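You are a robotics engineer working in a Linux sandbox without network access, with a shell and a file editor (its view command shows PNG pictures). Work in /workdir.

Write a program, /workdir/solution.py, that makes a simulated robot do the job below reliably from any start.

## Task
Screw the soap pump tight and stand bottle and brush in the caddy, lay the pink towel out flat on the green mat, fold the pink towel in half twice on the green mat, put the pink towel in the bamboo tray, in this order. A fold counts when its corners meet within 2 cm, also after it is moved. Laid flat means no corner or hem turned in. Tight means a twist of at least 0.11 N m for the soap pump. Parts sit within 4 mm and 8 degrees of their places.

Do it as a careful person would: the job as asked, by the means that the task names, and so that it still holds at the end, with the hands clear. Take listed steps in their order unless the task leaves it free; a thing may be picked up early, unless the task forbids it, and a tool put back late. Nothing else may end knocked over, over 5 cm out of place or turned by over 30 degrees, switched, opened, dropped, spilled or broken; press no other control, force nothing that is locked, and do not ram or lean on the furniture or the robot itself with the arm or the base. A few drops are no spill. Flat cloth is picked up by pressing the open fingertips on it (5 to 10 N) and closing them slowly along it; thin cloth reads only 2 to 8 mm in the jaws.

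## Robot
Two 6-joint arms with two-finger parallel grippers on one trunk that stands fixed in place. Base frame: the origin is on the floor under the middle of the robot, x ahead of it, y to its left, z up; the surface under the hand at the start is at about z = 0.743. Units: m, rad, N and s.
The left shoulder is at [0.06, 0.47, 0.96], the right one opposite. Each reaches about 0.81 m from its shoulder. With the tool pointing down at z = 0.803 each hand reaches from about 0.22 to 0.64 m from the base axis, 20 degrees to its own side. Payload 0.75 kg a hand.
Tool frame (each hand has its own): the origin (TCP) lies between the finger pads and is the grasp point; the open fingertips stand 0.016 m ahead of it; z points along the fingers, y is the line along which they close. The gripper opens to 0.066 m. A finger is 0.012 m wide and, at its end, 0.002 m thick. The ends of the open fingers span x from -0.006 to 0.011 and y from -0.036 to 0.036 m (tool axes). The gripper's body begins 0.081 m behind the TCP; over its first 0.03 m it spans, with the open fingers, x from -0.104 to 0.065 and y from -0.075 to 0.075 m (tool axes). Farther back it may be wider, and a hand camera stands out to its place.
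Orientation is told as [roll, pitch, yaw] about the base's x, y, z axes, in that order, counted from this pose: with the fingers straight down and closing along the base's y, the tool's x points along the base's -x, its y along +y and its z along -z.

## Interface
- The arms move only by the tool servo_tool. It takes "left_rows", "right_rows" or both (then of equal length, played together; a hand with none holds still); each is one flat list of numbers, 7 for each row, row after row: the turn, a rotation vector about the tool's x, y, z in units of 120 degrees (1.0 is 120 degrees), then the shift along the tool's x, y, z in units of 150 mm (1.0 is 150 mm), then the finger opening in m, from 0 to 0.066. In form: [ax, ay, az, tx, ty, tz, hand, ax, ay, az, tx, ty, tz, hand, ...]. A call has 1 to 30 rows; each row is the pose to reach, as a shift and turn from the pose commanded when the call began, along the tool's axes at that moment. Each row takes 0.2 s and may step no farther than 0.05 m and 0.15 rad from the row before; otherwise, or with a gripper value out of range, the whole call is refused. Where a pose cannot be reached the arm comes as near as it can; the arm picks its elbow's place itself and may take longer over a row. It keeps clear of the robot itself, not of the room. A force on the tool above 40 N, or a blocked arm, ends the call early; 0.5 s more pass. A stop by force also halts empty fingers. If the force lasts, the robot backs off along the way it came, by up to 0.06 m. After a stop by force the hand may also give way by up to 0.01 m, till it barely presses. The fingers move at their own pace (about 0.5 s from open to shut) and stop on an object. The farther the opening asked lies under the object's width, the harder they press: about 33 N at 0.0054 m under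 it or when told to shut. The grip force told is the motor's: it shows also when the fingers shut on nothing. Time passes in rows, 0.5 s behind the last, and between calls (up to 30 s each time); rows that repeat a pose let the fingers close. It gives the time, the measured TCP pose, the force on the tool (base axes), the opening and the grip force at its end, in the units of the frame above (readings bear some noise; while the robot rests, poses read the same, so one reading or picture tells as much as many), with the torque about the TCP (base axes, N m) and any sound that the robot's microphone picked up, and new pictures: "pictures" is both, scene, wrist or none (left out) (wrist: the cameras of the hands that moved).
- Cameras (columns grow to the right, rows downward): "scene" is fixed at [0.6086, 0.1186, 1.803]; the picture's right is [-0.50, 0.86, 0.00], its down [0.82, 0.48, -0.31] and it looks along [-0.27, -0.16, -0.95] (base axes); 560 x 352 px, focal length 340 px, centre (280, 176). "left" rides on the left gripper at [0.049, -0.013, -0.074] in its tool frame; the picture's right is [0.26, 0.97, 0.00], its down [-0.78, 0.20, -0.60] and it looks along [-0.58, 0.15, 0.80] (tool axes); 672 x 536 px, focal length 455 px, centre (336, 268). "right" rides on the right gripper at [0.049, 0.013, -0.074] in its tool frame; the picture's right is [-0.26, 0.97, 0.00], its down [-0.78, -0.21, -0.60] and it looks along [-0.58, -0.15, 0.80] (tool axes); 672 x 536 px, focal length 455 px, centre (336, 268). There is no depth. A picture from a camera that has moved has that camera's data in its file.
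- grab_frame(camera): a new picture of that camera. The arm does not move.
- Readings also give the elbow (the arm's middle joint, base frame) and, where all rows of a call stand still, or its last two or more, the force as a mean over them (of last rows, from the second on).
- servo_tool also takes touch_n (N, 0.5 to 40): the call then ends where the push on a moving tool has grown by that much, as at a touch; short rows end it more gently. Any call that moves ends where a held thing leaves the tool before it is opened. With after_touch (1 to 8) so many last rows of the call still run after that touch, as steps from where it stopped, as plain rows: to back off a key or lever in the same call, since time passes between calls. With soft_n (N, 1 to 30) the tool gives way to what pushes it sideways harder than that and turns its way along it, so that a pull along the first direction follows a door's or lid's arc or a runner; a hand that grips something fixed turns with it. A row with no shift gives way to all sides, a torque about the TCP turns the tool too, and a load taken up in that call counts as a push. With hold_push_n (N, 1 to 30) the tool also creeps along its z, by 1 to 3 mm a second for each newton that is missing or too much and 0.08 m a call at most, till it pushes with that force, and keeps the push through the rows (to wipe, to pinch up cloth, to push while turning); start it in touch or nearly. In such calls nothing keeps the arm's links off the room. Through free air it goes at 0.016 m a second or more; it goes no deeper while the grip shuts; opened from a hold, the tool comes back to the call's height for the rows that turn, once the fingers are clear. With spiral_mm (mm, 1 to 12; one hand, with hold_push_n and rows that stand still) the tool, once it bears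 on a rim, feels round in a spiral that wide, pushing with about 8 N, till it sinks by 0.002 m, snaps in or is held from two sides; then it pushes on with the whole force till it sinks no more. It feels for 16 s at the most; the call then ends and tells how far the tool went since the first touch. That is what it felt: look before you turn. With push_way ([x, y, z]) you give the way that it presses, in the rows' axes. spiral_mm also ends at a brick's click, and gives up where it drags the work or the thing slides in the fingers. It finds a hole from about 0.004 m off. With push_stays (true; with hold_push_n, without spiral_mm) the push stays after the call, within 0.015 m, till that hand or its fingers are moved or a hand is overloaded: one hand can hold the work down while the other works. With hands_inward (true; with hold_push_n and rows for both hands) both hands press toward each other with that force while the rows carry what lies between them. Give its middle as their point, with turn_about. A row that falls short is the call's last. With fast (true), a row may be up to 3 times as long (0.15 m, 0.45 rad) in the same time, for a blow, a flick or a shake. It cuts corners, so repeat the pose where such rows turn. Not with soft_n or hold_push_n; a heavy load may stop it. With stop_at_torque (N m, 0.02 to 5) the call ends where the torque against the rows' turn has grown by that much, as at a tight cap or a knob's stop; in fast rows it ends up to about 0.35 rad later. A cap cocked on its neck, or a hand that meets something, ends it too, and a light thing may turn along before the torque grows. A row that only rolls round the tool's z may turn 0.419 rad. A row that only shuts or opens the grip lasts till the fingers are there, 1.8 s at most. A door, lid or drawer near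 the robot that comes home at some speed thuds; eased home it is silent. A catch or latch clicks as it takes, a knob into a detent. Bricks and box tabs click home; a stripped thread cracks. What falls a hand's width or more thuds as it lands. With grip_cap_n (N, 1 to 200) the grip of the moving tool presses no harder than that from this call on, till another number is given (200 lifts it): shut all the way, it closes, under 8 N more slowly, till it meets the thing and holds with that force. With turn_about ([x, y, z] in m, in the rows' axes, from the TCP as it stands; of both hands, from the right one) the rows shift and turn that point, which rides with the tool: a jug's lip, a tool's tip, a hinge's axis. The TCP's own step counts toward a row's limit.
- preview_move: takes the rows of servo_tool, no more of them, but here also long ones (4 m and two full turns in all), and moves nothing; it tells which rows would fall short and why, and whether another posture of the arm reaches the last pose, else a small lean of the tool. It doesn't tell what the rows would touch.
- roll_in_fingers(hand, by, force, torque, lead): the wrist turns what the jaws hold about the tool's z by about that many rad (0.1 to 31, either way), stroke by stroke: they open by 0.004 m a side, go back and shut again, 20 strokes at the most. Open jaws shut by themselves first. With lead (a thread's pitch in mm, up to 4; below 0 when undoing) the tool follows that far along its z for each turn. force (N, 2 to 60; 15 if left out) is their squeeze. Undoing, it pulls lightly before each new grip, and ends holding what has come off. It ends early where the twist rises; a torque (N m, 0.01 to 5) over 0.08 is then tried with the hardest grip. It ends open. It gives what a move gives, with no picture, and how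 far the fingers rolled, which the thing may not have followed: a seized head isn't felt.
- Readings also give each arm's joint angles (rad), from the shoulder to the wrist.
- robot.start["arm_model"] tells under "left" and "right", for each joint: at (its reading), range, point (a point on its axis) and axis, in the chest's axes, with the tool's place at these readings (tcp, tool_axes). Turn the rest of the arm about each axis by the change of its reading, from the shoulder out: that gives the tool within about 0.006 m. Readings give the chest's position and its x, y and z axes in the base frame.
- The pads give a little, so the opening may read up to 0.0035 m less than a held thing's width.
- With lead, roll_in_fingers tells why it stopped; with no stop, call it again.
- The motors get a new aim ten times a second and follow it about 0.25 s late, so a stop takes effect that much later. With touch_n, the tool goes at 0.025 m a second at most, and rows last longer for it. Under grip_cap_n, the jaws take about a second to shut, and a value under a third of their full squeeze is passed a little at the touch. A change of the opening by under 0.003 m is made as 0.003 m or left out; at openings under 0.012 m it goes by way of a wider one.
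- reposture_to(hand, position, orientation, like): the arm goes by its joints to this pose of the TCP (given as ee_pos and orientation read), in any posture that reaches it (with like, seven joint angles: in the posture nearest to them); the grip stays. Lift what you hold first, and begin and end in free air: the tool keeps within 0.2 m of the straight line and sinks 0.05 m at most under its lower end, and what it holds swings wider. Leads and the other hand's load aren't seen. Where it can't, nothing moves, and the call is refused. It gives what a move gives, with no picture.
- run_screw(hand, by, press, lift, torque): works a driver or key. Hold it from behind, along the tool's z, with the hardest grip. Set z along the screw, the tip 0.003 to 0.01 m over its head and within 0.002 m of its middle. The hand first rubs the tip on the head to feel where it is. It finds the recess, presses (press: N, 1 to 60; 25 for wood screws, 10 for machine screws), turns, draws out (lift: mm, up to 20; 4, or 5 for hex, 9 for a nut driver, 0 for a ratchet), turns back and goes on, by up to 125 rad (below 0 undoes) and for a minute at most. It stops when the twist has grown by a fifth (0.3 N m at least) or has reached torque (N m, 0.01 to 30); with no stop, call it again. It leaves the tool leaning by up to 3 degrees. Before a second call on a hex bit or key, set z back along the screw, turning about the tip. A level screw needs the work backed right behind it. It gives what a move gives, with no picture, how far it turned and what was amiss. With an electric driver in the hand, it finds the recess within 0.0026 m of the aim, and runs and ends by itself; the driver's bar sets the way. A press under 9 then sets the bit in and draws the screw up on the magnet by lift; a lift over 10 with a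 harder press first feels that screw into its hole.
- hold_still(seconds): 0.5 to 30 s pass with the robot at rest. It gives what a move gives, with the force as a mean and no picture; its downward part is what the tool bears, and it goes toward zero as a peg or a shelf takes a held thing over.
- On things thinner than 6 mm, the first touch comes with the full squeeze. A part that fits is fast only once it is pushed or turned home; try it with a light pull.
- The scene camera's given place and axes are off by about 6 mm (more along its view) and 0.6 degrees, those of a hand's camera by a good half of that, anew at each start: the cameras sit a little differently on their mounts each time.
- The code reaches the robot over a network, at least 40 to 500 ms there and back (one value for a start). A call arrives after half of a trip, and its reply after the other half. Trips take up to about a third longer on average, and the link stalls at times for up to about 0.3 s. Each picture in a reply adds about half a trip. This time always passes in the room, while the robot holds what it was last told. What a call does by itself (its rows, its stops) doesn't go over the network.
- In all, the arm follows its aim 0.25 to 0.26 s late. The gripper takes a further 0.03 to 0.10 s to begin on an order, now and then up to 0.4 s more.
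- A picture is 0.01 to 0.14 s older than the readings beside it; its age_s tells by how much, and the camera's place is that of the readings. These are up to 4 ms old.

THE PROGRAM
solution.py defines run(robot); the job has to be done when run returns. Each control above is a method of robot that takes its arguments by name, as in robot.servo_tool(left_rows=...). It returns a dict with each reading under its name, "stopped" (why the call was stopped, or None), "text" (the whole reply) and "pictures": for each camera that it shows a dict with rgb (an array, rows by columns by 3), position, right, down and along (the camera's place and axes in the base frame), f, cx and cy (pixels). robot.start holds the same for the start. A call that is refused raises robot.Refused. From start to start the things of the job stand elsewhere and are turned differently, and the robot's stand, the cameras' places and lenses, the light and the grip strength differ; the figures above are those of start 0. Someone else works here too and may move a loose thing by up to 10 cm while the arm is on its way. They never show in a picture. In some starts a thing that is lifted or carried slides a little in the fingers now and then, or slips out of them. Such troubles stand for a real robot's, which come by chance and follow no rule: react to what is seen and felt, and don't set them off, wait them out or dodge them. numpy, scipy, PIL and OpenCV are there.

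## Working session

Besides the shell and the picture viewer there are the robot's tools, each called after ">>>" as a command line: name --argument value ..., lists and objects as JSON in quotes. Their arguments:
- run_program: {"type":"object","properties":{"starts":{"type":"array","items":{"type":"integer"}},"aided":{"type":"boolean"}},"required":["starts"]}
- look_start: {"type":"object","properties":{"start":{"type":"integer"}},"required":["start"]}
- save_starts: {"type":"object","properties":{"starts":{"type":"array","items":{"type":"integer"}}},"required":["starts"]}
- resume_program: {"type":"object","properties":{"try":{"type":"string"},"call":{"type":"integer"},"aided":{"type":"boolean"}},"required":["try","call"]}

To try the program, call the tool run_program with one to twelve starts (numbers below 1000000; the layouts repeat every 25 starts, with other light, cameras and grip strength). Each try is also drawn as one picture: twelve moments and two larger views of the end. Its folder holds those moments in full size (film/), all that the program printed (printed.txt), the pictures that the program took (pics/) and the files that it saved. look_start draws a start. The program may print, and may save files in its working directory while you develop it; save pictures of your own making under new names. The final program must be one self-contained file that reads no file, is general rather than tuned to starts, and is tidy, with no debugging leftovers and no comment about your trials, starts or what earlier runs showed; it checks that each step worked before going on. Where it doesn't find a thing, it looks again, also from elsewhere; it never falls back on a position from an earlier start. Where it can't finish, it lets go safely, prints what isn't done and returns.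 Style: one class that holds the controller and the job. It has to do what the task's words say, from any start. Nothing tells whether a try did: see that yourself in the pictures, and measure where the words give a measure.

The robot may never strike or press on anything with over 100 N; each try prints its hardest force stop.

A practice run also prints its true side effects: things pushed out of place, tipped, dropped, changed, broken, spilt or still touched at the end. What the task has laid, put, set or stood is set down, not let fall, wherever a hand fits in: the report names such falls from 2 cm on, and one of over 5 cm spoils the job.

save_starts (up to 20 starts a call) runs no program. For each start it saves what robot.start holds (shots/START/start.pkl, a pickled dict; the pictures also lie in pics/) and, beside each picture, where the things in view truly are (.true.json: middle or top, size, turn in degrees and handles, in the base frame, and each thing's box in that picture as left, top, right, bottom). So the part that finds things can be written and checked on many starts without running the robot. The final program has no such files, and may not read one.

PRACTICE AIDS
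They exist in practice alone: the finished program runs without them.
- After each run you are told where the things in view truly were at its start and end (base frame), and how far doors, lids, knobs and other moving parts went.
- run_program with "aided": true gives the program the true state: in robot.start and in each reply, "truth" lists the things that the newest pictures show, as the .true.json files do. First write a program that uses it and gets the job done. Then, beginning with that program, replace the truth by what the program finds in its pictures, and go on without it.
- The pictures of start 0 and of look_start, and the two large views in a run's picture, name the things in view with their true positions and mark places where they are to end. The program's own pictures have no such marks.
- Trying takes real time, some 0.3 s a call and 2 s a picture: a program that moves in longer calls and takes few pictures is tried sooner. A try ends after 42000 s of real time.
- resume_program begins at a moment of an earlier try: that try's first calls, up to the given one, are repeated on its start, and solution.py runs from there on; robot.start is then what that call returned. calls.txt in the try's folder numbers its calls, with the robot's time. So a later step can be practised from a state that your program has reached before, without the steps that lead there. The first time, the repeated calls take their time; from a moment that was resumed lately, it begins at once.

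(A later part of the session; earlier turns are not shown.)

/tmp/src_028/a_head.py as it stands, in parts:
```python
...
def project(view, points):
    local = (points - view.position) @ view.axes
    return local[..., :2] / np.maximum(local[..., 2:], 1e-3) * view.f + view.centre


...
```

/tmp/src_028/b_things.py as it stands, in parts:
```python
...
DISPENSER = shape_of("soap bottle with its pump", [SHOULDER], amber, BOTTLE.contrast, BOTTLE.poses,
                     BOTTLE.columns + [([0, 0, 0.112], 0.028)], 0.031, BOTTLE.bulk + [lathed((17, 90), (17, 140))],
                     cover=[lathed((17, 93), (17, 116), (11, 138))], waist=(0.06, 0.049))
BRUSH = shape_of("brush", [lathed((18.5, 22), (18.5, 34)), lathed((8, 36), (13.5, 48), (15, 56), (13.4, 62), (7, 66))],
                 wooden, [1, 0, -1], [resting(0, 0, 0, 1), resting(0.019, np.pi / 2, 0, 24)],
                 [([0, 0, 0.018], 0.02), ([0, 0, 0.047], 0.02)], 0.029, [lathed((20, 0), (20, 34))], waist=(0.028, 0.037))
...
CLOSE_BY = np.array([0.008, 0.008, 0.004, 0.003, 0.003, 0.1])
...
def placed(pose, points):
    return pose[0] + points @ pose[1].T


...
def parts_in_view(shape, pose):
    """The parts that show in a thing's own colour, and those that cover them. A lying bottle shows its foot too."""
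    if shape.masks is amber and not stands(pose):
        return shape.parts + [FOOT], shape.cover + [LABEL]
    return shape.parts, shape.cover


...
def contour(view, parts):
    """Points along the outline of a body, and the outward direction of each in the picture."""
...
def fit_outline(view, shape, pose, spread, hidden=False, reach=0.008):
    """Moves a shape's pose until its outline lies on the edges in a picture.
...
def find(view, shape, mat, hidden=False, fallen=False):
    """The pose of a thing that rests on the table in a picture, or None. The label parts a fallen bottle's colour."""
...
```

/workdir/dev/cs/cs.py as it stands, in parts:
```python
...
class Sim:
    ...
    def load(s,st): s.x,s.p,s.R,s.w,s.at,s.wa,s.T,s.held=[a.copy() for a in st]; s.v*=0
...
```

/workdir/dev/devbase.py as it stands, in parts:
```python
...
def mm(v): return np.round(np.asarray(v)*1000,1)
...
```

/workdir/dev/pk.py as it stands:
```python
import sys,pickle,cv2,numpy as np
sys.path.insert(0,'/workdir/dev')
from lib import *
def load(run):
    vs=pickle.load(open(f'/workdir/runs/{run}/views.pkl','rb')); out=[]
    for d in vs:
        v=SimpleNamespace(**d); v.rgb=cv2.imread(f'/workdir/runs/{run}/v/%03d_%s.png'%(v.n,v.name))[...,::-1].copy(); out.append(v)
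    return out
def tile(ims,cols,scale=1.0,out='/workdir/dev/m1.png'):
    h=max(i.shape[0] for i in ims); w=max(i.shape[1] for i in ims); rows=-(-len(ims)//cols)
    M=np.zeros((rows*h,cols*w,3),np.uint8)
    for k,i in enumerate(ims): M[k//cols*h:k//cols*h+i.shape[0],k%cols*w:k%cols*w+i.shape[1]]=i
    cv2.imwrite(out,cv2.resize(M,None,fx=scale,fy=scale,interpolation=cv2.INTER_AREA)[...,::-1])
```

```bash
cd /workdir/runs; for s in 312 314 315 316 322 323; do echo == $s; grep -A1 -E "stroke" 028_start$s/log.txt | grep -v "^--" | cut -c1-230; done
```

```text
== 312
[197.3] stroke 3.45 [303.   35.1 864.6] 31.2 
[197.3]   true (' pump', [302, 42, 864], -138.0, 0) ('ottle', [306, 39, 797], 60.0, 0) F [2.3, -4.1, 11.3] T [0.08, 0.37, 0.07]
[210.6] stroke 3.13 [302.9  35.7 861.5] 31.2 
[210.6]   true (' pump', [310, 34, 863], 42.0, 0) ('ottle', [306, 39, 797], 60.0, 0) F [-1.5, 3.4, 2.5] T [-0.19, -0.06, 0.02]
[223.8] stroke 3.13 [302.8  36.5 859.9] 31.2 
[223.8]   true (' pump', [303, 43, 862], -139.0, 0) ('ottle', [306, 39, 797], 60.0, 0) F [2.1, -4.3, 0.4] T [0.21, -0.05, -0.02]
[236.3] stroke 3.06 [303.3  35.8 859. ] 30.4 stopped in row 16 (left hand): the torque grew by the amount asked; the commanded pose is 
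[236.3]   true (' pump', [312, 35, 860], 59.0, 0) ('ottle', [307, 38, 797], 59.0, 0) F [0.1, 0.0, 1.2] T [0.01, -0.22, -0.27]
[247.3] stroke 0.07 [302.4  34.9 859.3] 30.4 stopped in row 2 (left hand): the torque grew by the amount asked; the commanded pose is n
[247.3]   true (' pump', [312, 33, 860], 59.0, 0) ('ottle', [307, 36, 797], 54.0, 0) F [-0.8, -0.3, -1.3] T [-0.15, -0.24, -0.26]
== 314
[177.4] stroke 3.41 [309.6  27.2 861.1] 31.2 
[177.4]   true (' pump', [306, 31, 864], -140.0, 1) ('ottle', [310, 27, 797], 171.0, 0) F [-5.1, 7.9, 0.0] T [-0.17, -0.1, 0.04]
[189.2] stroke 3.14 [309.2  28.3 859.6] 31.2 
[189.2]   true (' pump', [314, 22, 863], 36.0, 0) ('ottle', [310, 26, 797], 171.0, 0) F [-4.0, 3.8, 5.1] T [-0.15, -0.11, 0.03]
[202.8] stroke 3.12 [309.9  27.4 857.4] 31.2 
[202.8]   true (' pump', [308, 30, 861], -144.0, 0) ('ottle', [311, 26, 797], 171.0, 0) F [0.9, -4.0, 2.6] T [0.19, 0.21, 0.01]
[215.8] stroke 3.06 [310.3  27.2 856.7] 31.4 stopped in row 16 (left hand): the torque grew by the amount asked; the commanded pose is 
[215.8]   true (' pump', [315, 22, 860], 43.0, 0) ('ottle', [311, 26, 797], 170.0, 0) F [1.3, -3.5, 2.1] T [0.27, -0.04, -0.26]
[228.6] stroke 1.91 [326.5  36.3 858.2] 0.0 stopped in row 10 (left hand): the held thing left the tool; the commanded pose is now the
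[228.6]   true (' pump', [308, 17, 861], 40.0, 4) ('ottle', [308, 24, 798], 168.0, 4) F [1.2, -2.2, 0.1] T [0.21, 0.02, -0.07]
[307.0] stroke 0.06 [310.9  28.3 866.5] 30.9 stopped in row 2 (left hand): the torque grew by the amount asked; the commanded pose is n
[307.0]   true (' pump', [317, 22, 864], 47.0, 0) ('ottle', [313, 25, 801], 168.0, 0) F [0.7, -1.9, 0.8] T [0.27, 0.03, -0.28]
[308.3] stroke 0.28 [311.   28.5 866.4] 30.7 stopped in row 3 (left hand): the torque grew by the amount asked; the commanded pose is n
[308.3]   true (' pump', [317, 20, 863], 43.0, 0) ('ottle', [314, 25, 801], 168.0, 0) F [0.0, -1.7, -1.0] T [0.13, -0.01, -0.29]
== 315
[152.9] stroke 3.42 [310.5  31.4 863. ] 31.1 
[152.9]   true (' pump', [310, 34, 864], -139.0, 0) ('ottle', [313, 31, 797], -76.0, 0) F [-1.9, 2.9, 9.3] T [-0.13, 0.01, 0.04]
[165.3] stroke 3.13 [309.8  31.  860.1] 31.1 
[165.3]   true (' pump', [315, 27, 863], 41.0, 1) ('ottle', [312, 32, 798], -76.0, 1) F [2.5, -3.0, 1.0] T [-0.02, 0.23, 0.06]
[177.5] stroke 3.13 [310.2  31.5 859.2] 31.1 
[177.5]   true (' pump', [310, 34, 861], -139.0, 1) ('ottle', [313, 31, 797], -76.0, 1) F [1.6, -2.1, 9.0] T [0.07, 0.27, 0.06]
[190.0] stroke 2.89 [310.6  31.3 857.6] 31.1 stopped in row 16 (left hand): the torque grew by the amount asked; the commanded pose is 
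[190.0]   true (' pump', [319, 27, 860], 61.0, 1) ('ottle', [314, 30, 797], -76.0, 1) F [1.5, -1.3, 1.4] T [0.28, 0.0, -0.28]
[200.4] stroke 0.20 [309.8  31.3 857.4] 30.4 stopped in row 3 (left hand): the torque grew by the amount asked; the commanded pose is n
[200.4]   true (' pump', [319, 27, 860], 64.0, 1) ('ottle', [314, 30, 797], -77.0, 1) F [1.6, -4.2, 1.1] T [0.21, -0.03, -0.26]
== 316
[177.7] stroke 3.43 [310.2  27.  862.1] 31.2 
[177.7]   true (' pump', [304, 28, 864], -139.0, 0) ('ottle', [307, 24, 797], 171.0, 0) F [-2.6, 0.5, 6.3] T [-0.12, -0.03, 0.02]
[193.3] stroke 3.14 [310.4  27.3 860.5] 31.2 
[193.3]   true (' pump', [313, 19, 864], 40.0, 0) ('ottle', [309, 23, 799], 171.0, 0) F [0.7, -2.0, 2.9] T [0.21, 0.08, 0.02]
[206.2] stroke 3.12 [310.5  26.5 857.4] 31.2 
[206.2]   true (' pump', [304, 28, 862], -139.0, 1) ('ottle', [307, 23, 798], 171.0, 0) F [-0.1, -1.1, 6.0] T [0.11, -0.12, 0.01]
[219.1] stroke 2.91 [309.8  25.6 857.2] 31.2 stopped in row 16 (left hand): the torque grew by the amount asked; the commanded pose is 
[219.1]   true (' pump', [313, 19, 863], 55.0, 1) ('ottle', [309, 21, 800], 166.0, 1) F [1.7, -2.6, 0.2] T [0.05, 0.24, -0.22]
[230.1] stroke 0.11 [310.6  26.  857. ] 30.4 stopped in row 3 (left hand): the torque grew by the amount asked; the commanded pose is n
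[230.1]   true (' pump', [316, 17, 861], 61.0, 1) ('ottle', [311, 19, 798], 165.0, 1) F [-0.2, -0.8, -1.1] T [0.04, -0.08, -0.22]
== 322
[147.4] stroke 3.41 [311.3  32.3 864.6] 31.5 
[147.4]   true (' pump', [310, 33, 864], -137.0, 1) ('ottle', [314, 30, 797], -121.0, 1) F [-2.5, 5.6, 11.3] T [0.18, 0.34, 0.07]
[160.5] stroke 3.14 [310.9  32.6 863.3] 31.5 
[160.5]   true (' pump', [317, 26, 863], 43.0, 0) ('ottle', [313, 30, 797], -121.0, 0) F [3.4, -4.9, 9.3] T [0.15, 0.2, 0.0]
[173.8] stroke 3.13 [310.7  33.3 862.7] 31.5 
[173.8]   true (' pump', [311, 33, 861], -137.0, 0) ('ottle', [314, 30, 797], -121.0, 0) F [1.6, -1.5, 0.7] T [-0.16, 0.2, 0.08]
[185.7] stroke 3.12 [311.9  32.  860.4] 30.7 
[185.7]   true (' pump', [319, 27, 860], 57.0, 0) ('ottle', [314, 30, 797], -122.0, 0) F [-0.7, 2.4, 6.1] T [-0.13, -0.14, 0.35]
[195.8] stroke 0.08 [310.7  32.5 860.1] 30.5 stopped in row 3 (left hand): the torque grew by the amount asked; the commanded pose is n
[195.8]   true (' pump', [320, 25, 860], 59.0, 0) ('ottle', [315, 28, 797], -125.0, 0) F [2.4, -3.9, 2.1] T [-0.02, 0.13, -0.22]
[197.0] stroke 0.16 [310.8  34.3 860.3] 30.0 stopped in row 3 (left hand): the torque grew by the amount asked; the commanded pose is n
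[197.0]   true (' pump', [321, 24, 860], 62.0, 1) ('ottle', [316, 28, 797], -126.0, 1) F [-2.3, 5.1, 1.9] T [-0.13, -0.15, -0.21]
== 323
[173.9] stroke 3.44 [306.6  30.1 863.6] 31.5 
[173.9]   true (' pump', [299, 35, 865], -140.0, 1) ('ottle', [302, 30, 798], 129.0, 1) F [-2.4, 0.9, 3.2] T [-0.07, -0.2, 0.06]
[189.1] stroke 3.13 [308.   30.7 862.5] 31.5 
[189.1]   true (' pump', [308, 26, 866], 40.0, 0) ('ottle', [305, 29, 800], 129.0, 0) F [0.4, -0.1, 1.6] T [0.14, -0.15, 0.04]
[202.5] stroke 3.13 [307.4  30.1 859.8] 31.5 
[202.5]   true (' pump', [300, 34, 864], -139.0, 1) ('ottle', [304, 30, 800], 129.0, 1) F [-2.9, 5.5, 2.6] T [0.0, -0.07, 0.02]
[215.3] stroke 3.12 [307.7  30.4 856.9] 30.6 
[215.3]   true (' pump', [309, 27, 863], 57.0, 1) ('ottle', [305, 29, 800], 129.0, 1) F [-2.1, 3.8, 4.3] T [-0.02, -0.07, 0.29]
[227.0] stroke 0.92 [312.6  36.4 853.5] 0.0 stopped in row 5 (left hand): the held thing left the tool; the commanded pose is now the 
[227.0]   true (' pump', [313, 5, 861], 54.0, 16) ('ottle', [310, 25, 801], 127.0, 16) F [0.5, -0.1, 1.2] T [0.18, 0.14, 0.04]
```

```bash
cd /workdir/runs; ls 028_start322; python3 - <<'E'
import pickle,sys
sys.path.insert(0,'/workdir/dev')
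V=pickle.load(open('028_start322/views.pkl','rb'))
for v in V:
    if 185<v['t']<200:
        print(v['n'],v['t'],[t for t in v['truth'] if 'pump' in t['name'] or 'bottle' in t['name']])
E
grep -n "stroke" -B1 -A1 028_start322/log.txt | tail -12 | cut -c1-400; cat 028_start322/printed.txt | head -30; grep -n "" 028_start322/calls.txt | sed -n '150,200p' | cut -c1-260
```

```text
cal_0.3638_-0.0928_370.8.pkl
calls.txt
film
film.png
log.txt
on.pkl
pics
printed.txt
solution.py
tight.pkl
v
views.pkl
36 185.7 [{'name': 'soap bottle', 'centre': [0.314, 0.03, 0.797], 'size': [0.05, 0.05, 0.108], 'yaw': -122.0, 'tilt': 0, 'foot_top_z': [0.743, 0.851]}, {'name': 'soap pump', 'centre': [0.319, 0.027, 0.86], 'size': [0.032, 0.043, 0.043], 'yaw': 57.0, 'tilt': 0, 'foot_top_z': [0.838, 0.881]}]
37 195.8 [{'name': 'soap bottle', 'centre': [0.315, 0.028, 0.797], 'size': [0.05, 0.05, 0.108], 'yaw': -125.0, 'tilt': 0, 'foot_top_z': [0.743, 0.851]}, {'name': 'soap pump', 'centre': [0.32, 0.025, 0.86], 'size': [0.032, 0.043, 0.043], 'yaw': 59.0, 'tilt': 0, 'foot_top_z': [0.838, 0.881]}]
38 197.0 [{'name': 'soap bottle', 'centre': [0.316, 0.028, 0.797], 'size': [0.05, 0.05, 0.108], 'yaw': -126.0, 'tilt': 1, 'foot_top_z': [0.743, 0.852]}, {'name': 'soap pump', 'centre': [0.321, 0.024, 0.86], 'size': [0.032, 0.043, 0.043], 'yaw': 62.0, 'tilt': 1, 'foot_top_z': [0.838, 0.882]}]
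37:[147.4] stroke 3.41 [311.3  32.3 864.6] 31.5 
38-[147.4]   true (' pump', [310, 33, 864], -137.0, 1) ('ottle', [314, 30, 797], -121.0, 1) F [-2.5, 5.6, 11.3] T [0.18, 0.34, 0.07]
39:[160.5] stroke 3.14 [310.9  32.6 863.3] 31.5 
40-[160.5]   true (' pump', [317, 26, 863], 43.0, 0) ('ottle', [313, 30, 797], -121.0, 0) F [3.4, -4.9, 9.3] T [0.15, 0.2, 0.0]
41:[173.8] stroke 3.13 [310.7  33.3 862.7] 31.5 
42-[173.8]   true (' pump', [311, 33, 861], -137.0, 0) ('ottle', [314, 30, 797], -121.0, 0) F [1.6, -1.5, 0.7] T [-0.16, 0.2, 0.08]
43:[185.7] stroke 3.12 [311.9  32.  860.4] 30.7 
44-[185.7]   true (' pump', [319, 27, 860], 57.0, 0) ('ottle', [314, 30, 797], -122.0, 0) F [-0.7, 2.4, 6.1] T [-0.13, -0.14, 0.35]
45:[195.8] stroke 0.08 [310.7  32.5 860.1] 30.5 stopped in row 3 (left hand): the torque grew by the amount asked; the commanded pose is n
46-[195.8]   true (' pump', [320, 25, 860], 59.0, 0) ('ottle', [315, 28, 797], -125.0, 0) F [2.4, -3.9, 2.1] T [-0.02, 0.13, -0.22]
47:[197.0] stroke 0.16 [310.8  34.3 860.3] 30.0 stopped in row 3 (left hand): the torque grew by the amount asked; the commanded pose is n
48-[197.0]   true (' pump', [321, 24, 860], 62.0, 1) ('ottle', [316, 28, 797], -126.0, 1) F [-2.3, 5.1, 1.9] T [-0.13, -0.15, -0.21]
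[251.8 r 807] IN soap bottle with its pump
[262.2 r 846] TOPPLED [[0.548, 0.432, 0.773], 0, 122.0]
[262.2 r 846] RETRY RuntimeError('toppled') ['stand_in_caddy', 'topple']
Attempt 1 to stand the brush in the caddy failed: toppled.
[303.2 r1008] IN brush
[304.4 r1011] DONE
150:150 191.8 s servo_tool
151:151 194.0 s servo_tool
152:152 194.8 s servo_tool
153:153 195.8 s servo_tool
154:154 195.9 s grab_frame
155:155 197.0 s servo_tool
156:156 197.1 s grab_frame
157:157 198.7 s servo_tool
158:158 200.1 s servo_tool
159:159 201.4 s servo_tool
160:160 203.0 s servo_tool
161:161 204.4 s servo_tool
162:162 209.9 s servo_tool
163:163 210.7 s servo_tool
164:164 213.9 s servo_tool
165:165 214.7 s reposture_to
166:166 215.5 s servo_tool
167:167 215.5 s grab_frame
168:168 218.7 s servo_tool
169:169 218.8 s grab_frame
170:170 220.8 s servo_tool
171:171 221.6 s servo_tool
172:172 221.6 s grab_frame
173:173 222.4 s servo_tool
174:174 222.5 s grab_frame
175:175 223.4 s servo_tool
176:176 224.9 s servo_tool
177:177 225.0 s grab_frame
178:178 225.8 s servo_tool
179:179 228.0 s servo_tool
180:180 232.2 s servo_tool
181:181 233.6 s servo_tool
182:182 233.7 s grab_frame
183:183 234.7 s servo_tool
184:184 234.8 s grab_frame
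185:185 235.9 s servo_tool
186:186 236.6 s servo_tool
187:187 237.4 s servo_tool
188:188 238.2 s servo_tool
189:189 238.9 s servo_tool
190:190 239.7 s servo_tool
191:191 239.8 s grab_frame
192:192 240.8 s servo_tool
193:193 241.8 s servo_tool
194:194 242.7 s servo_tool
195:195 243.7 s servo_tool
196:196 244.7 s servo_tool
197:197 245.6 s servo_tool
198:198 246.6 s servo_tool
199:199 247.6 s servo_tool
200:200 248.6 s servo_tool
```

```bash
cd /workdir/runs; cat /tmp/b.py; tail -45 028_start323/log.txt | cut -c1-200; python3 - <<'E'
import pickle
V=pickle.load(open('028_start323/views.pkl','rb'))
print([(v['n'],v['name'],v['t']) for v in V if v['t']>225])
E
```

```text
import sys; sys.path.insert(0,"/workdir/dev")
from pk import *
run=sys.argv[1]; ns=[int(a) for a in sys.argv[2].split(',')]; cols=int(sys.argv[3]) if len(sys.argv)>3 else 3; sc=float(sys.argv[4]) if len(sys.argv)>4 else .8
vs=load(run); ims=[]
for n in ns:
    v=vs[n]; im=v.rgb.copy()
    if v.name=='scene':
        c=project(v,np.array([.39,-.08,.78])); x,y=int(c[0]),int(c[1]); im=cv2.resize(im[max(y-107,0):y+107,max(x-134,0):x+134],None,fx=2.5,fy=2.5,interpolation=cv2.INTER_CUBIC)
    cv2.putText(im,f'{run} t{v.t:.0f} {v.name} n{v.n}',(5,20),0,.7,(255,255,0),2); ims.append(im)
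tile(ims,cols,sc)
[158.5]   see soap bottle [308.8, 30.4, 742.4] tilt 0 err [4.9, 0.3, -0.6] q 0.93 moved [0.1, -0.1, -0.6]
[164.4] settled [ 0.3 -0.1  1.1]
[164.4]   true (' pump', [310, 28, 877], 57.0, 0) ('ottle', [304, 30, 798], 128.0, 0) F [-2.0, 2.7, 1.9] T [0.15, 0.06, 0.01]
[168.8]   see soap pump [306.8, 30.1, 844.6] tilt 1 err [3.3, 0.3, 0.1] q 1.00 moved [0.5, -0.1, -0.2]
[168.8]   see soap bottle [309.1, 30.4, 741.7] tilt 0 err [5.1, 1.2, -1.3] q 0.92 moved [0.3, -0.0, -0.7]
[168.8] sunk [0.8 1.  5.1]
[168.8]   true (' pump', [308, 27, 866], 57.0, 1) ('ottle', [304, 29, 797], 128.0, 1) F [1.4, -6.1, 10.2] T [0.22, 0.2, 0.04]
[168.8] state on time 168.8
[173.9] stroke 3.44 [306.6  30.1 863.6] 31.5 
[173.9]   true (' pump', [299, 35, 865], -140.0, 1) ('ottle', [302, 30, 798], 129.0, 1) F [-2.4, 0.9, 3.2] T [-0.07, -0.2, 0.06]
[189.1] stroke 3.13 [308.   30.7 862.5] 31.5 
[189.1]   true (' pump', [308, 26, 866], 40.0, 0) ('ottle', [305, 29, 800], 129.0, 0) F [0.4, -0.1, 1.6] T [0.14, -0.15, 0.04]
[202.5] stroke 3.13 [307.4  30.1 859.8] 31.5 
[202.5]   true (' pump', [300, 34, 864], -139.0, 1) ('ottle', [304, 30, 800], 129.0, 1) F [-2.9, 5.5, 2.6] T [0.0, -0.07, 0.02]
[215.3] stroke 3.12 [307.7  30.4 856.9] 30.6 
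[215.3]   true (' pump', [309, 27, 863], 57.0, 1) ('ottle', [305, 29, 800], 129.0, 1) F [-2.1, 3.8, 4.3] T [-0.02, -0.07, 0.29]
[227.0] stroke 0.92 [312.6  36.4 853.5] 0.0 stopped in row 5 (left hand): the held thing left the tool; the commanded pose is now the 
[227.0]   true (' pump', [313, 5, 861], 54.0, 16) ('ottle', [310, 25, 801], 127.0, 16) F [0.5, -0.1, 1.2] T [0.18, 0.14, 0.04]
[227.0] RETRY RuntimeError('the soap pump slipped from the fingers') ['screw_on_pump', 'screw_on_pump', 'tighten']
[227.0] TOWEL [[645, -342, 743], [729, -286, 743], [704, -138, 743], [686, -329, 802]] 0.19 0.826 tips [[313, 40, 837], [318, 45, 815]] [0.0, 45.0]
[245.0]   see soap bottle with its pump [314.2, 39.2, 743.0] tilt 0 err [3.2, -0.8, -0.0] q 0.00 
[248.0]   see soap bottle with its pump [314.6, 40.5, 743.0] tilt 0 err [3.6, 0.5, -0.0] q 0.96 
[249.0]   see soap bottle with its pump [313.9, 40.6, 743.0] tilt 0 err [2.9, 0.6, -0.0] q 0.98 
[251.7]   see soap bottle with its pump [314.5, 40.4, 743.4] tilt 0 err [3.5, 0.4, 0.4] q 1.00 
[255.8] grip soap bottle with its pump 31.5 [ -0.2  -0.7 117. ]
[263.1]   see soap bottle with its pump [314.2, 36.3, 755.5] tilt 0 err [2.2, -3.8, 12.5] q 0.21 moved [-0.3, -4.1, 12.1]
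[263.1] RETRY RuntimeError('the soap bottle is not where it was') ['screw_on_pump', 'screw_on_pump', 'hold_bottle']
[263.1] TOWEL [[645, -342, 743], [729, -286, 743], [704, -138, 743], [686, -329, 802]] 0.19 0.826 tips [[312, 41, 843], [305, -29, 819]] [31.5, 66.0]
[278.4]   see soap bottle with its pump [315.4, 39.6, 743.0] tilt 0 err [4.4, -0.4, -0.0] q 0.00 
[281.2]   see soap bottle with its pump [315.0, 40.0, 743.0] tilt 0 err [4.0, -0.0, -0.0] q 0.99 
[282.2]   see soap bottle with its pump [314.3, 40.5, 743.0] tilt 0 err [3.3, 0.5, -0.0] q 0.99 
[284.9]   see soap bottle with its pump [314.5, 40.3, 743.2] tilt 0 err [3.5, 0.3, 0.2] q 1.00 
[288.6] grip soap bottle with its pump 31.2 [  0.1  -0.9 116.7]
[295.9]   see soap bottle with its pump [317.4, 38.5, 753.2] tilt 0 err [5.5, -1.5, 10.2] q 0.09 moved [3.0, -1.7, 10.0]
[295.9] RETRY RuntimeError('the soap bottle is not where it was') ['screw_on_pump', 'screw_on_pump', 'hold_bottle']
[295.9] TOWEL [[645, -342, 743], [729, -286, 743], [704, -138, 743], [686, -329, 802]] 0.19 0.826 tips [[312, 41, 841], [309, -26, 819]] [31.2, 66.0]
[310.9]   see soap bottle with its pump [315.8, 39.2, 743.0] tilt 0 err [4.8, -0.8, -0.0] q 0.00 
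[313.8]   see soap bottle with its pump [314.8, 40.6, 743.0] tilt 0 err [3.8, 0.6, -0.0] q 0.96 
[314.8]   see soap bottle with its pump [314.7, 40.5, 743.0] tilt 0 err [3.7, 0.5, -0.0] q 1.00 
[317.5]   see soap bottle with its pump [314.8, 40.0, 743.7] tilt 0 err [3.8, 0.0, 0.7] q 1.00 
[320.8] grip soap bottle with its pump 31.5 [ -0.4  -0.2 117.1]
[327.9]   see soap bottle with its pump [312.9, 35.4, 756.2] tilt 0 err [1.9, -4.6, 13.2] q 0.23 moved [-1.9, -4.6, 12.5]
[327.9] RETRY RuntimeError('the soap bottle is not where it was') ['screw_on_pump', 'screw_on_pump', 'hold_bottle']
[327.9] TOWEL [[645, -342, 743], [729, -286, 743], [704, -138, 743], [686, -329, 802]] 0.19 0.826 tips [[311, 42, 843], [304, -22, 820]] [31.5, 66.0]
[341.5] FAILED 4 attempts have failed
[(38, 'left', 227.0), (39, 'scene', 227.0), (40, 'left', 245.0), (41, 'left', 248.0), (42, 'left', 249.0), (43, 'left', 251.7), (44, 'right', 263.1), (45, 'scene', 263.1), (46, 'left', 278.4), (47, 'left', 281.2), (48, 'left', 282.2), (49, 'left', 284.9), (50, 'right', 295.9), (51, 'scene', 295.9), (52, 'left', 310.9), (53, 'left', 313.8), (54, 'left', 314.8), (55, 'left', 317.5), (56, 'right', 327.9), (57, 'scene', 327.9)]
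```

```bash
cd /workdir/runs; for s in 313 317 321 318; do echo == $s; sed -n '/TOPPLED/,$p' 028_start$s/log.txt | head -24 | cut -c1-190; python3 - <<E
import pickle
V=pickle.load(open('028_start$s/views.pkl','rb'))
print([(v['n'],v['name'][0],v['t']) for v in V if v['t']>200][:34])
E
done
```

```text
== 313
[288.7] TOPPLED [[0.358, 0.082, 0.768], 90, 138.0]
[288.7] RETRY RuntimeError('toppled') ['stand_in_caddy', 'topple']
[288.7] TOWEL [[617, -377, 743], [676, -296, 743], [622, -164, 743], [613, -357, 795]] 0.19 0.825 tips [[317, 47, 935], [270, -583, 1068]] [13.9, 65.7]
[296.6]   see caddy [302.3, 341.4, 739.8] tilt 0 err [3.3, -2.6, -0.2] q 0.00 
[299.8]   see soap bottle with its pump [323.5, 41.8, 768.0] tilt 90 err [2.6, -0.9, -0.0] q 0.00 
[306.3]   see soap bottle with its pump NONE
[312.1]   see soap bottle with its pump [324.8, 41.5, 768.0] tilt 90 err [2.5, 0.1, -0.0] q 0.00 
[318.1]   see soap bottle with its pump NONE
[323.9]   see soap bottle with its pump [325.6, 40.4, 768.0] tilt 90 err [3.4, -1.1, -0.0] q 0.00 
[329.6]   see soap bottle with its pump NONE
[335.4]   see soap bottle with its pump [325.6, 40.3, 767.9] tilt 90 err [3.2, -1.2, -0.1] q 0.00 
[341.2]   see soap bottle with its pump NONE
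[347.0]   see soap bottle with its pump [325.7, 41.2, 768.0] tilt 90 err [3.5, -0.3, -0.0] q 0.00 
[352.8]   see soap bottle with its pump NONE
[358.7]   see soap bottle with its pump [325.2, 40.8, 768.0] tilt 90 err [2.8, -0.7, -0.0] q 0.00 
[358.7] RETRY RuntimeError('the soap bottle with its pump could not be approached') ['stand_in_caddy', 'stand_in_caddy', 'set_upright', 'lay_outward', 'take']
[358.7] TOWEL [[617, -377, 743], [676, -296, 743], [622, -164, 743], [613, -357, 795]] 0.19 0.825 tips [[318, 171, 945], [269, -583, 1070]] [65.9, 65.7]
[363.5]   see caddy [301.9, 342.2, 739.8] tilt 0 err [2.9, -1.8, -0.2] q 0.00 
[366.2]   see soap bottle with its pump [323.6, 44.2, 767.9] tilt 90 err [1.6, 2.4, -0.1] q 0.00 
[372.0]   see soap bottle with its pump NONE
[377.7]   see soap bottle with its pump [325.6, 39.9, 767.9] tilt 90 err [3.4, -1.6, -0.1] q 0.00 
[383.4]   see soap bottle with its pump NONE
[389.3]   see soap bottle with its pump [325.0, 41.2, 768.0] tilt 90 err [2.8, -0.3, -0.0] q 0.00 
[395.0]   see soap bottle with its pump NONE
[(35, 'l', 203.2), (36, 'l', 218.5), (37, 'l', 234.1), (38, 'l', 248.5), (39, 'l', 261.3), (40, 'l', 281.0), (41, 's', 288.7), (42, 's', 288.7), (43, 'l', 296.6), (44, 'l', 299.8), (45, 'l', 306.3), (46, 'l', 312.1), (47, 'l', 318.1), (48, 'l', 323.9), (49, 'l', 329.6), (50, 'l', 335.4), (51, 'l', 341.2), (52, 'l', 347.0), (53, 'l', 352.8), (54, 'l', 358.7), (55, 's', 358.7), (56, 'l', 363.5), (57, 'l', 366.2), (58, 'l', 372.0), (59, 'l', 377.7), (60, 'l', 383.4), (61, 'l', 389.3), (62, 'l', 395.0), (63, 'l', 400.8), (64, 'l', 406.6), (65, 'l', 412.4), (66, 'l', 418.2), (67, 'l', 424.0), (68, 's', 424.0)]
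== 317
[218.9] TOPPLED [[0.338, 0.115, 0.768], 90, -5.0]
[218.9] RETRY RuntimeError('toppled') ['stand_in_caddy', 'topple']
[218.9] TOWEL [[681, -305, 743], [758, -234, 743], [709, -90, 743], [727, -266, 814]] 0.2 0.822 tips [[308, 50, 939], [268, -583, 1060]] [13.9, 66.0]
[225.2]   see caddy [292.9, 325.0, 739.7] tilt 0 err [7.9, -1.0, -0.3] q 0.00 
[227.5]   see soap bottle with its pump [341.1, 60.1, 768.0] tilt 90 err [7.4, -1.1, 0.0] q 0.00 
[233.7]   see soap bottle with its pump NONE
[239.4]   see soap bottle with its pump [350.2, 144.3, 768.0] tilt 90 err [4.6, -24.2, 0.0] q 0.00 
[243.0]   see soap bottle with its pump NONE
[246.8]   see soap bottle with its pump [340.7, 60.3, 768.0] tilt 90 err [8.6, -1.1, 0.0] q 0.00 
[252.6]   see soap bottle with its pump NONE
[258.3]   see soap bottle with its pump NONE
[261.7]   see soap bottle with its pump NONE
[264.2]   see soap bottle with its pump NONE
[265.5]   see soap bottle with its pump NONE
[267.4]   see soap bottle with its pump NONE
[268.9]   see soap bottle with its pump NONE
[270.6]   see soap bottle with its pump NONE
[272.1]   see soap bottle with its pump [342.9, 59.8, 768.0] tilt 90 err [0.2, -1.4, -0.0] q 0.00 
[273.5]   see soap bottle with its pump NONE
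[274.9]   see soap bottle with its pump NONE
[276.6]   see soap bottle with its pump NONE
[276.6] RETRY RuntimeError('the soap bottle with its pump was not found') ['stand_in_caddy', 'stand_in_caddy', 'set_upright', 'lay_outward', 'take', 'locate']
[276.6] TOWEL [[681, -305, 743], [758, -234, 743], [709, -90, 743], [727, -266, 814]] 0.2 0.822 tips [[398, 100, 944], [267, -583, 1063]] [65.9, 66.0]
[280.3]   see caddy [293.4, 324.7, 739.8] tilt 0 err [8.4, -1.3, -0.2] q 0.00 
[(38, 'l', 212.4), (39, 's', 218.9), (40, 's', 218.9), (41, 'l', 225.2), (42, 'l', 227.5), (43, 'l', 233.7), (44, 'l', 239.4), (45, 'l', 243.0), (46, 'l', 246.8), (47, 'l', 252.6), (48, 'l', 258.3), (49, 's', 261.7), (50, 'l', 264.2), (51, 'l', 265.5), (52, 'l', 267.4), (53, 'l', 268.9), (54, 'l', 270.6), (55, 'l', 272.1), (56, 'l', 273.5), (57, 'l', 274.9), (58, 'l', 276.6), (59, 's', 276.6), (60, 'l', 280.3), (61, 'l', 282.1), (62, 's', 285.6), (63, 'l', 288.2), (64, 'l', 289.5), (65, 'l', 291.4), (66, 'l', 292.9), (67, 'l', 294.6), (68, 'l', 296.1), (69, 'l', 297.5), (70, 'l', 299.1), (71, 'l', 300.9)]
== 321
[228.0] TOPPLED [[0.306, -0.045, 0.768], 90, 2.0]
[228.0] RETRY RuntimeError('toppled') ['stand_in_caddy', 'topple']
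[228.0] TOWEL [[599, -380, 743], [673, -305, 743], [609, -157, 743], [649, -348, 814]] 0.19 0.821 tips [[306, 10, 940], [273, -586, 1058]] [14.3, 65.7]
[234.4]   see caddy [301.4, 315.8, 739.7] tilt 0 err [1.4, 0.8, -0.3] q 0.00 
[236.9]   see soap bottle with its pump NONE
[241.1]   see soap bottle with its pump [303.6, 0.3, 768.0] tilt 90 err [3.8, -8.3, -0.0] q 0.00 
[246.6]   see soap bottle with its pump [307.1, 6.0, 768.0] tilt 90 err [1.2, -3.0, -0.0] q 0.00 
[249.5]   see soap bottle with its pump NONE
[252.9]   see soap bottle with its pump [306.6, 4.5, 768.0] tilt 90 err [3.8, -4.4, -0.0] q 0.00 
[255.7]   see soap bottle with its pump NONE
[258.6]   see soap bottle with its pump [307.2, 4.4, 768.0] tilt 90 err [0.9, -4.6, -0.0] q 0.00 
[261.6]   see soap bottle with its pump NONE
[264.9]   see soap bottle with its pump [307.5, 4.1, 768.0] tilt 90 err [1.4, -4.9, -0.0] q 0.00 
[267.8]   see soap bottle with its pump NONE
[271.2]   see soap bottle with its pump [307.3, 5.0, 768.0] tilt 90 err [1.3, -4.0, -0.0] q 0.00 
[274.2]   see soap bottle with its pump NONE
[277.6]   see soap bottle with its pump [307.1, 4.8, 768.0] tilt 90 err [1.0, -4.2, -0.0] q 0.00 
[277.6] RETRY RuntimeError('the soap bottle with its pump could not be approached') ['stand_in_caddy', 'stand_in_caddy', 'set_upright', 'lay_outward', 'take']
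[277.6] TOWEL [[599, -380, 743], [673, -305, 743], [609, -157, 743], [649, -348, 814]] 0.19 0.821 tips [[264, 9, 937], [272, -586, 1060]] [65.9, 65.7]
[281.9]   see caddy [301.5, 314.9, 739.8] tilt 0 err [1.5, -0.1, -0.2] q 0.00 
[285.0]   see soap bottle with its pump [306.1, 5.1, 767.9] tilt 90 err [3.6, -3.8, -0.0] q 0.00 
[287.9]   see soap bottle with its pump NONE
[290.7]   see soap bottle with its pump [307.4, 3.8, 768.0] tilt 90 err [0.6, -5.2, -0.0] q 0.00 
[294.0]   see soap bottle with its pump NONE
[(37, 'l', 204.2), (38, 'l', 221.9), (39, 's', 228.0), (40, 's', 228.0), (41, 'l', 234.4), (42, 'l', 236.9), (43, 's', 241.1), (44, 'l', 246.6), (45, 'l', 249.5), (46, 'l', 252.9), (47, 'l', 255.7), (48, 'l', 258.6), (49, 'l', 261.6), (50, 'l', 264.9), (51, 'l', 267.8), (52, 'l', 271.2), (53, 'l', 274.2), (54, 'l', 277.6), (55, 's', 277.6), (56, 'l', 281.9), (57, 'l', 285.0), (58, 'l', 287.9), (59, 'l', 290.7), (60, 'l', 294.0), (61, 'l', 297.3), (62, 'l', 300.3), (63, 'l', 303.9), (64, 'l', 307.1), (65, 'l', 310.2), (66, 's', 315.6), (67, 'l', 321.1), (68, 'l', 324.7), (69, 'l', 326.1), (70, 'l', 328.0)]
== 318
[301.6] TOPPLED [[0.383, 0.462, 0.759], 90, -82.0]
[301.6] RETRY RuntimeError('toppled') ['stand_in_caddy', 'topple']
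[301.6] TOWEL [[649, -311, 743], [733, -250, 743], [711, -102, 743], [715, -249, 802]] 0.18 0.818 tips [[348, 454, 940], [269, -582, 1067]] [14.4, 65.9]
[308.2]   see caddy with the bottle [341.7, 356.1, 738.7] tilt 0 err [-3.3, 0.1, -1.3] q 1.00 
[309.9]   see brush [348.4, 456.3, 759.0] tilt 90 err [-2.0, -0.9, -0.0] q 0.00 
[315.1] left 4 at [328.1 448.6 826.1] err [ -3.5 -11.5   3.5] F [0.1, 1.4, 1.9] w 54.0 out of reach
[315.1]   see brush NONE
[320.9]   see brush [348.7, 457.9, 759.0] tilt 90 err [-1.6, 0.2, -0.0] q 0.00 
[325.3] left 4 at [326.7 454.1 826.2] err [-5.3 -7.1  3.7] F [1.8, 1.1, 5.5] w 54.0 out of reach
[325.3]   see brush NONE
[331.6]   see brush [348.8, 458.2, 759.0] tilt 90 err [-1.6, 1.2, -0.0] q 0.00 
[335.9]   see brush NONE
[340.0]   see brush [349.1, 457.4, 759.0] tilt 90 err [-1.3, 0.4, -0.0] q 0.00 
[344.6] left 4 at [329.2 454.2 828.1] err [-3.2 -6.9  5.5] F [1.6, 1.7, 5.6] w 54.0 out of reach
[344.6]   see brush NONE
[350.4]   see brush [349.1, 458.7, 759.0] tilt 90 err [-1.2, 1.0, -0.0] q 0.00 
[354.7]   see brush NONE
[358.8]   see brush [348.6, 456.9, 759.0] tilt 90 err [-1.8, -0.0, -0.0] q 0.00 
[358.8] RETRY RuntimeError('the brush could not be approached') ['stand_in_caddy', 'stand_in_caddy', 'set_upright', 'lay_outward', 'take']
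[358.8] TOWEL [[649, -311, 743], [733, -250, 743], [711, -102, 743], [715, -249, 802]] 0.18 0.818 tips [[339, 468, 945], [269, -582, 1067]] [66.0, 65.9]
[362.5]   see caddy with the bottle [341.1, 356.7, 738.7] tilt 0 err [-3.9, 0.7, -1.3] q 1.00 
[364.2]   see brush [348.2, 455.8, 759.0] tilt 90 err [-2.1, -1.4, -0.0] q 0.00 
[368.9]   see brush NONE
[374.5]   see brush [348.7, 457.9, 759.0] tilt 90 err [-1.6, 0.3, -0.0] q 0.00 
[(36, 'l', 213.1), (37, 'l', 224.9), (38, 'l', 244.9), (39, 'l', 247.9), (40, 'l', 251.0), (41, 'l', 252.3), (42, 'l', 255.4), (43, 'l', 265.9), (44, 'l', 267.4), (45, 'l', 273.6), (46, 'l', 284.2), (47, 'l', 284.2), (48, 'l', 289.1), (49, 'l', 293.7), (50, 's', 301.6), (51, 's', 301.6), (52, 'l', 308.2), (53, 'l', 309.9), (54, 'l', 315.1), (55, 'l', 320.9), (56, 'l', 325.3), (57, 'l', 331.6), (58, 'l', 335.9), (59, 'l', 340.0), (60, 'l', 344.6), (61, 'l', 350.4), (62, 'l', 354.7), (63, 'l', 358.8), (64, 's', 358.8), (65, 'l', 362.5), (66, 'l', 364.2), (67, 'l', 368.9), (68, 'l', 374.5), (69, 'l', 379.2)]
```

```bash
cd /workdir/dev; cat pk.py | head -40; cat > /tmp/r1.py <<'E'
import sys; sys.path.insert(0,"/workdir/dev")
from pk import *
ims=[]
for run,n0,n,shape in (('028_start313',44,45,DISPENSER),('028_start317',42,43,DISPENSER),('028_start321',44,45,DISPENSER),('028_start318',53,54,BRUSH),('028_start317',42,48,DISPENSER),('028_start323',43,44,DISPENSER)):
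    vs=load(run); v=vs[n]; im=v.rgb.copy()
    pose=find(vs[n0],shape,vs[n0].mat,False,True)
    if pose is not None:
        p2,q=fit_outline(v,shape,pose,CLOSE_BY)
        print(run,n,q,mm(p2[0]-pose[0]))
        for P,col in ((pose,(255,255,0)),(p2,(0,255,255))):
            pts,_=contour(v,[placed(P,part) for part in parts_in_view(shape,P)[0]])
            for x,y in project(v,pts): cv2.circle(im,(int(x),int(y)),1,col,-1)
    cv2.putText(im,f'{run} n{v.n}',(5,20),0,.7,(255,255,0),2); ims.append(im)
tile(ims,3,.8)
E
python3 /tmp/r1.py
```

```text
import sys,pickle,cv2,numpy as np
sys.path.insert(0,'/workdir/dev')
from lib import *
def load(run):
    vs=pickle.load(open(f'/workdir/runs/{run}/views.pkl','rb')); out=[]
    for d in vs:
        v=SimpleNamespace(**d); v.rgb=cv2.imread(f'/workdir/runs/{run}/v/%03d_%s.png'%(v.n,v.name))[...,::-1].copy(); out.append(v)
    return out
def tile(ims,cols,scale=1.0,out='/workdir/dev/m1.png'):
    h=max(i.shape[0] for i in ims); w=max(i.shape[1] for i in ims); rows=-(-len(ims)//cols)
    M=np.zeros((rows*h,cols*w,3),np.uint8)
    for k,i in enumerate(ims): M[k//cols*h:k//cols*h+i.shape[0],k%cols*w:k%cols*w+i.shape[1]]=i
    cv2.imwrite(out,cv2.resize(M,None,fx=scale,fy=scale,interpolation=cv2.INTER_AREA)[...,::-1])Traceback (most recent call last):
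  File "/tmp/r1.py", line 9, in <module>
    print(run,n,q,mm(p2[0]-pose[0]))
                  ^^
NameError: name 'mm' is not defined. Did you mean: 'im'?
```

View /workdir/dev/m1.png

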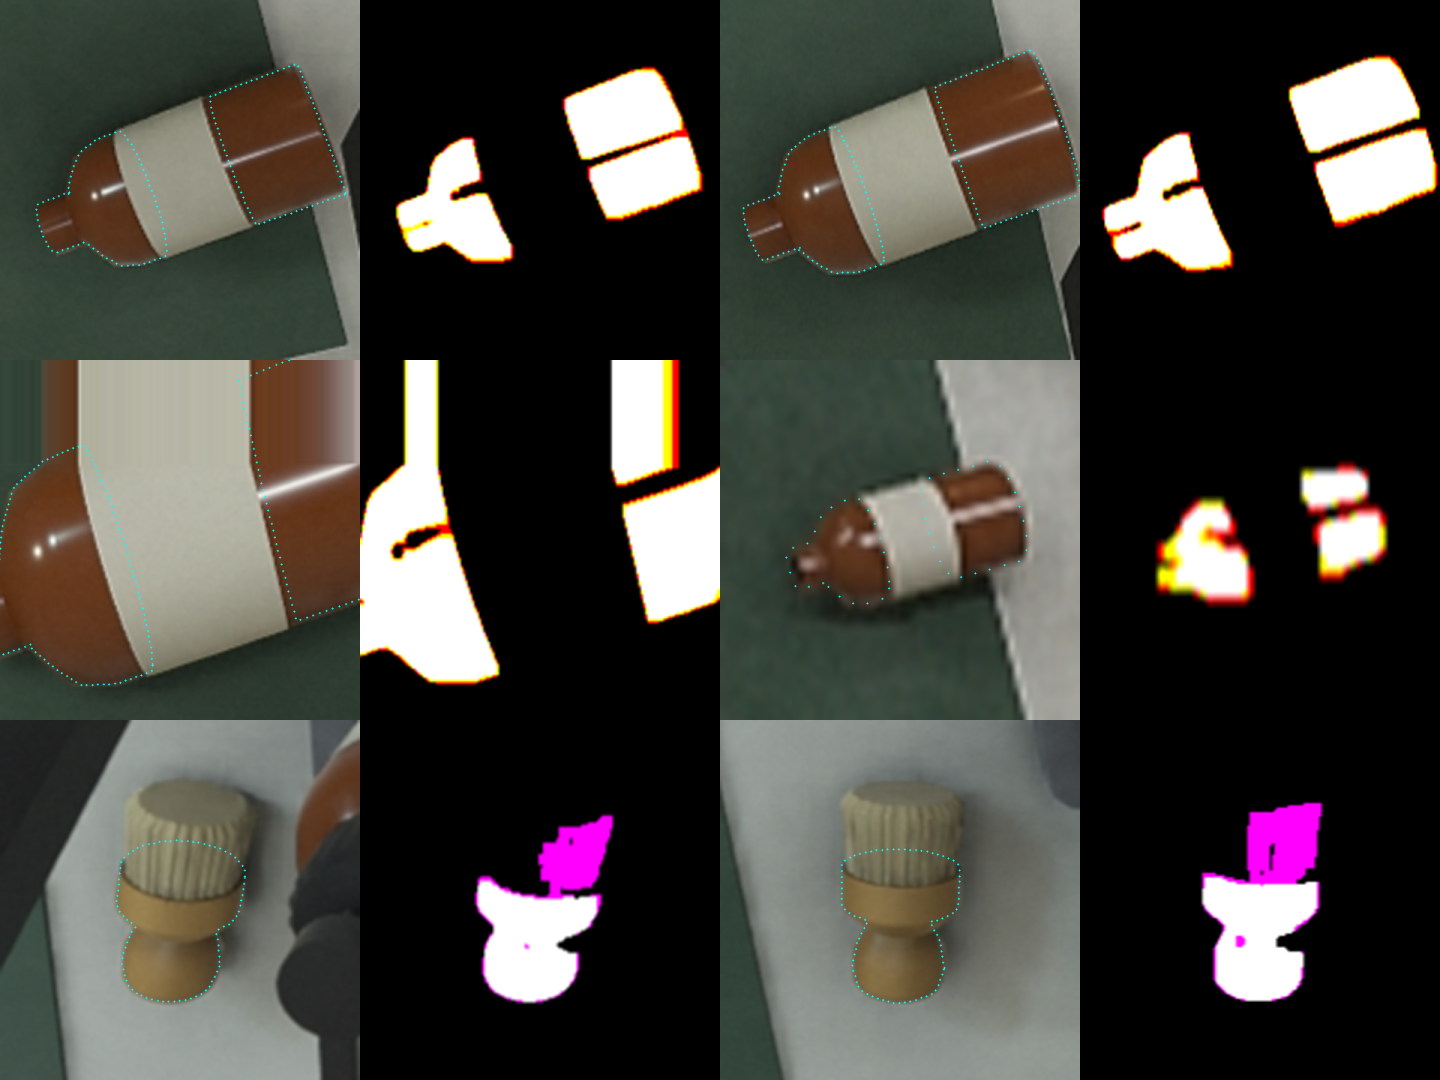

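```bash
cd /workdir/dev; echo 'def mm(v): return np.round(np.asarray(v)*1000,1)' >> pk.py; python3 /tmp/r1.py
```

```text
028_start313 45 0.6388888888888888 [-0.4  0.9 -0.9]
028_start317 43 0.4583333333333333 [-1.5 -0.9 -0.6]
028_start321 45 0.5972222222222222 [-1.   2.1 -1.1]
028_start318 54 0.6853146853146853 [-0.   2.5  0.3]
028_start317 48 0.9397590361445783 [-0.8 -0.8 -1.4]
028_start323 44 0.34831460674157305 [4.5 2.9 1.7]
```

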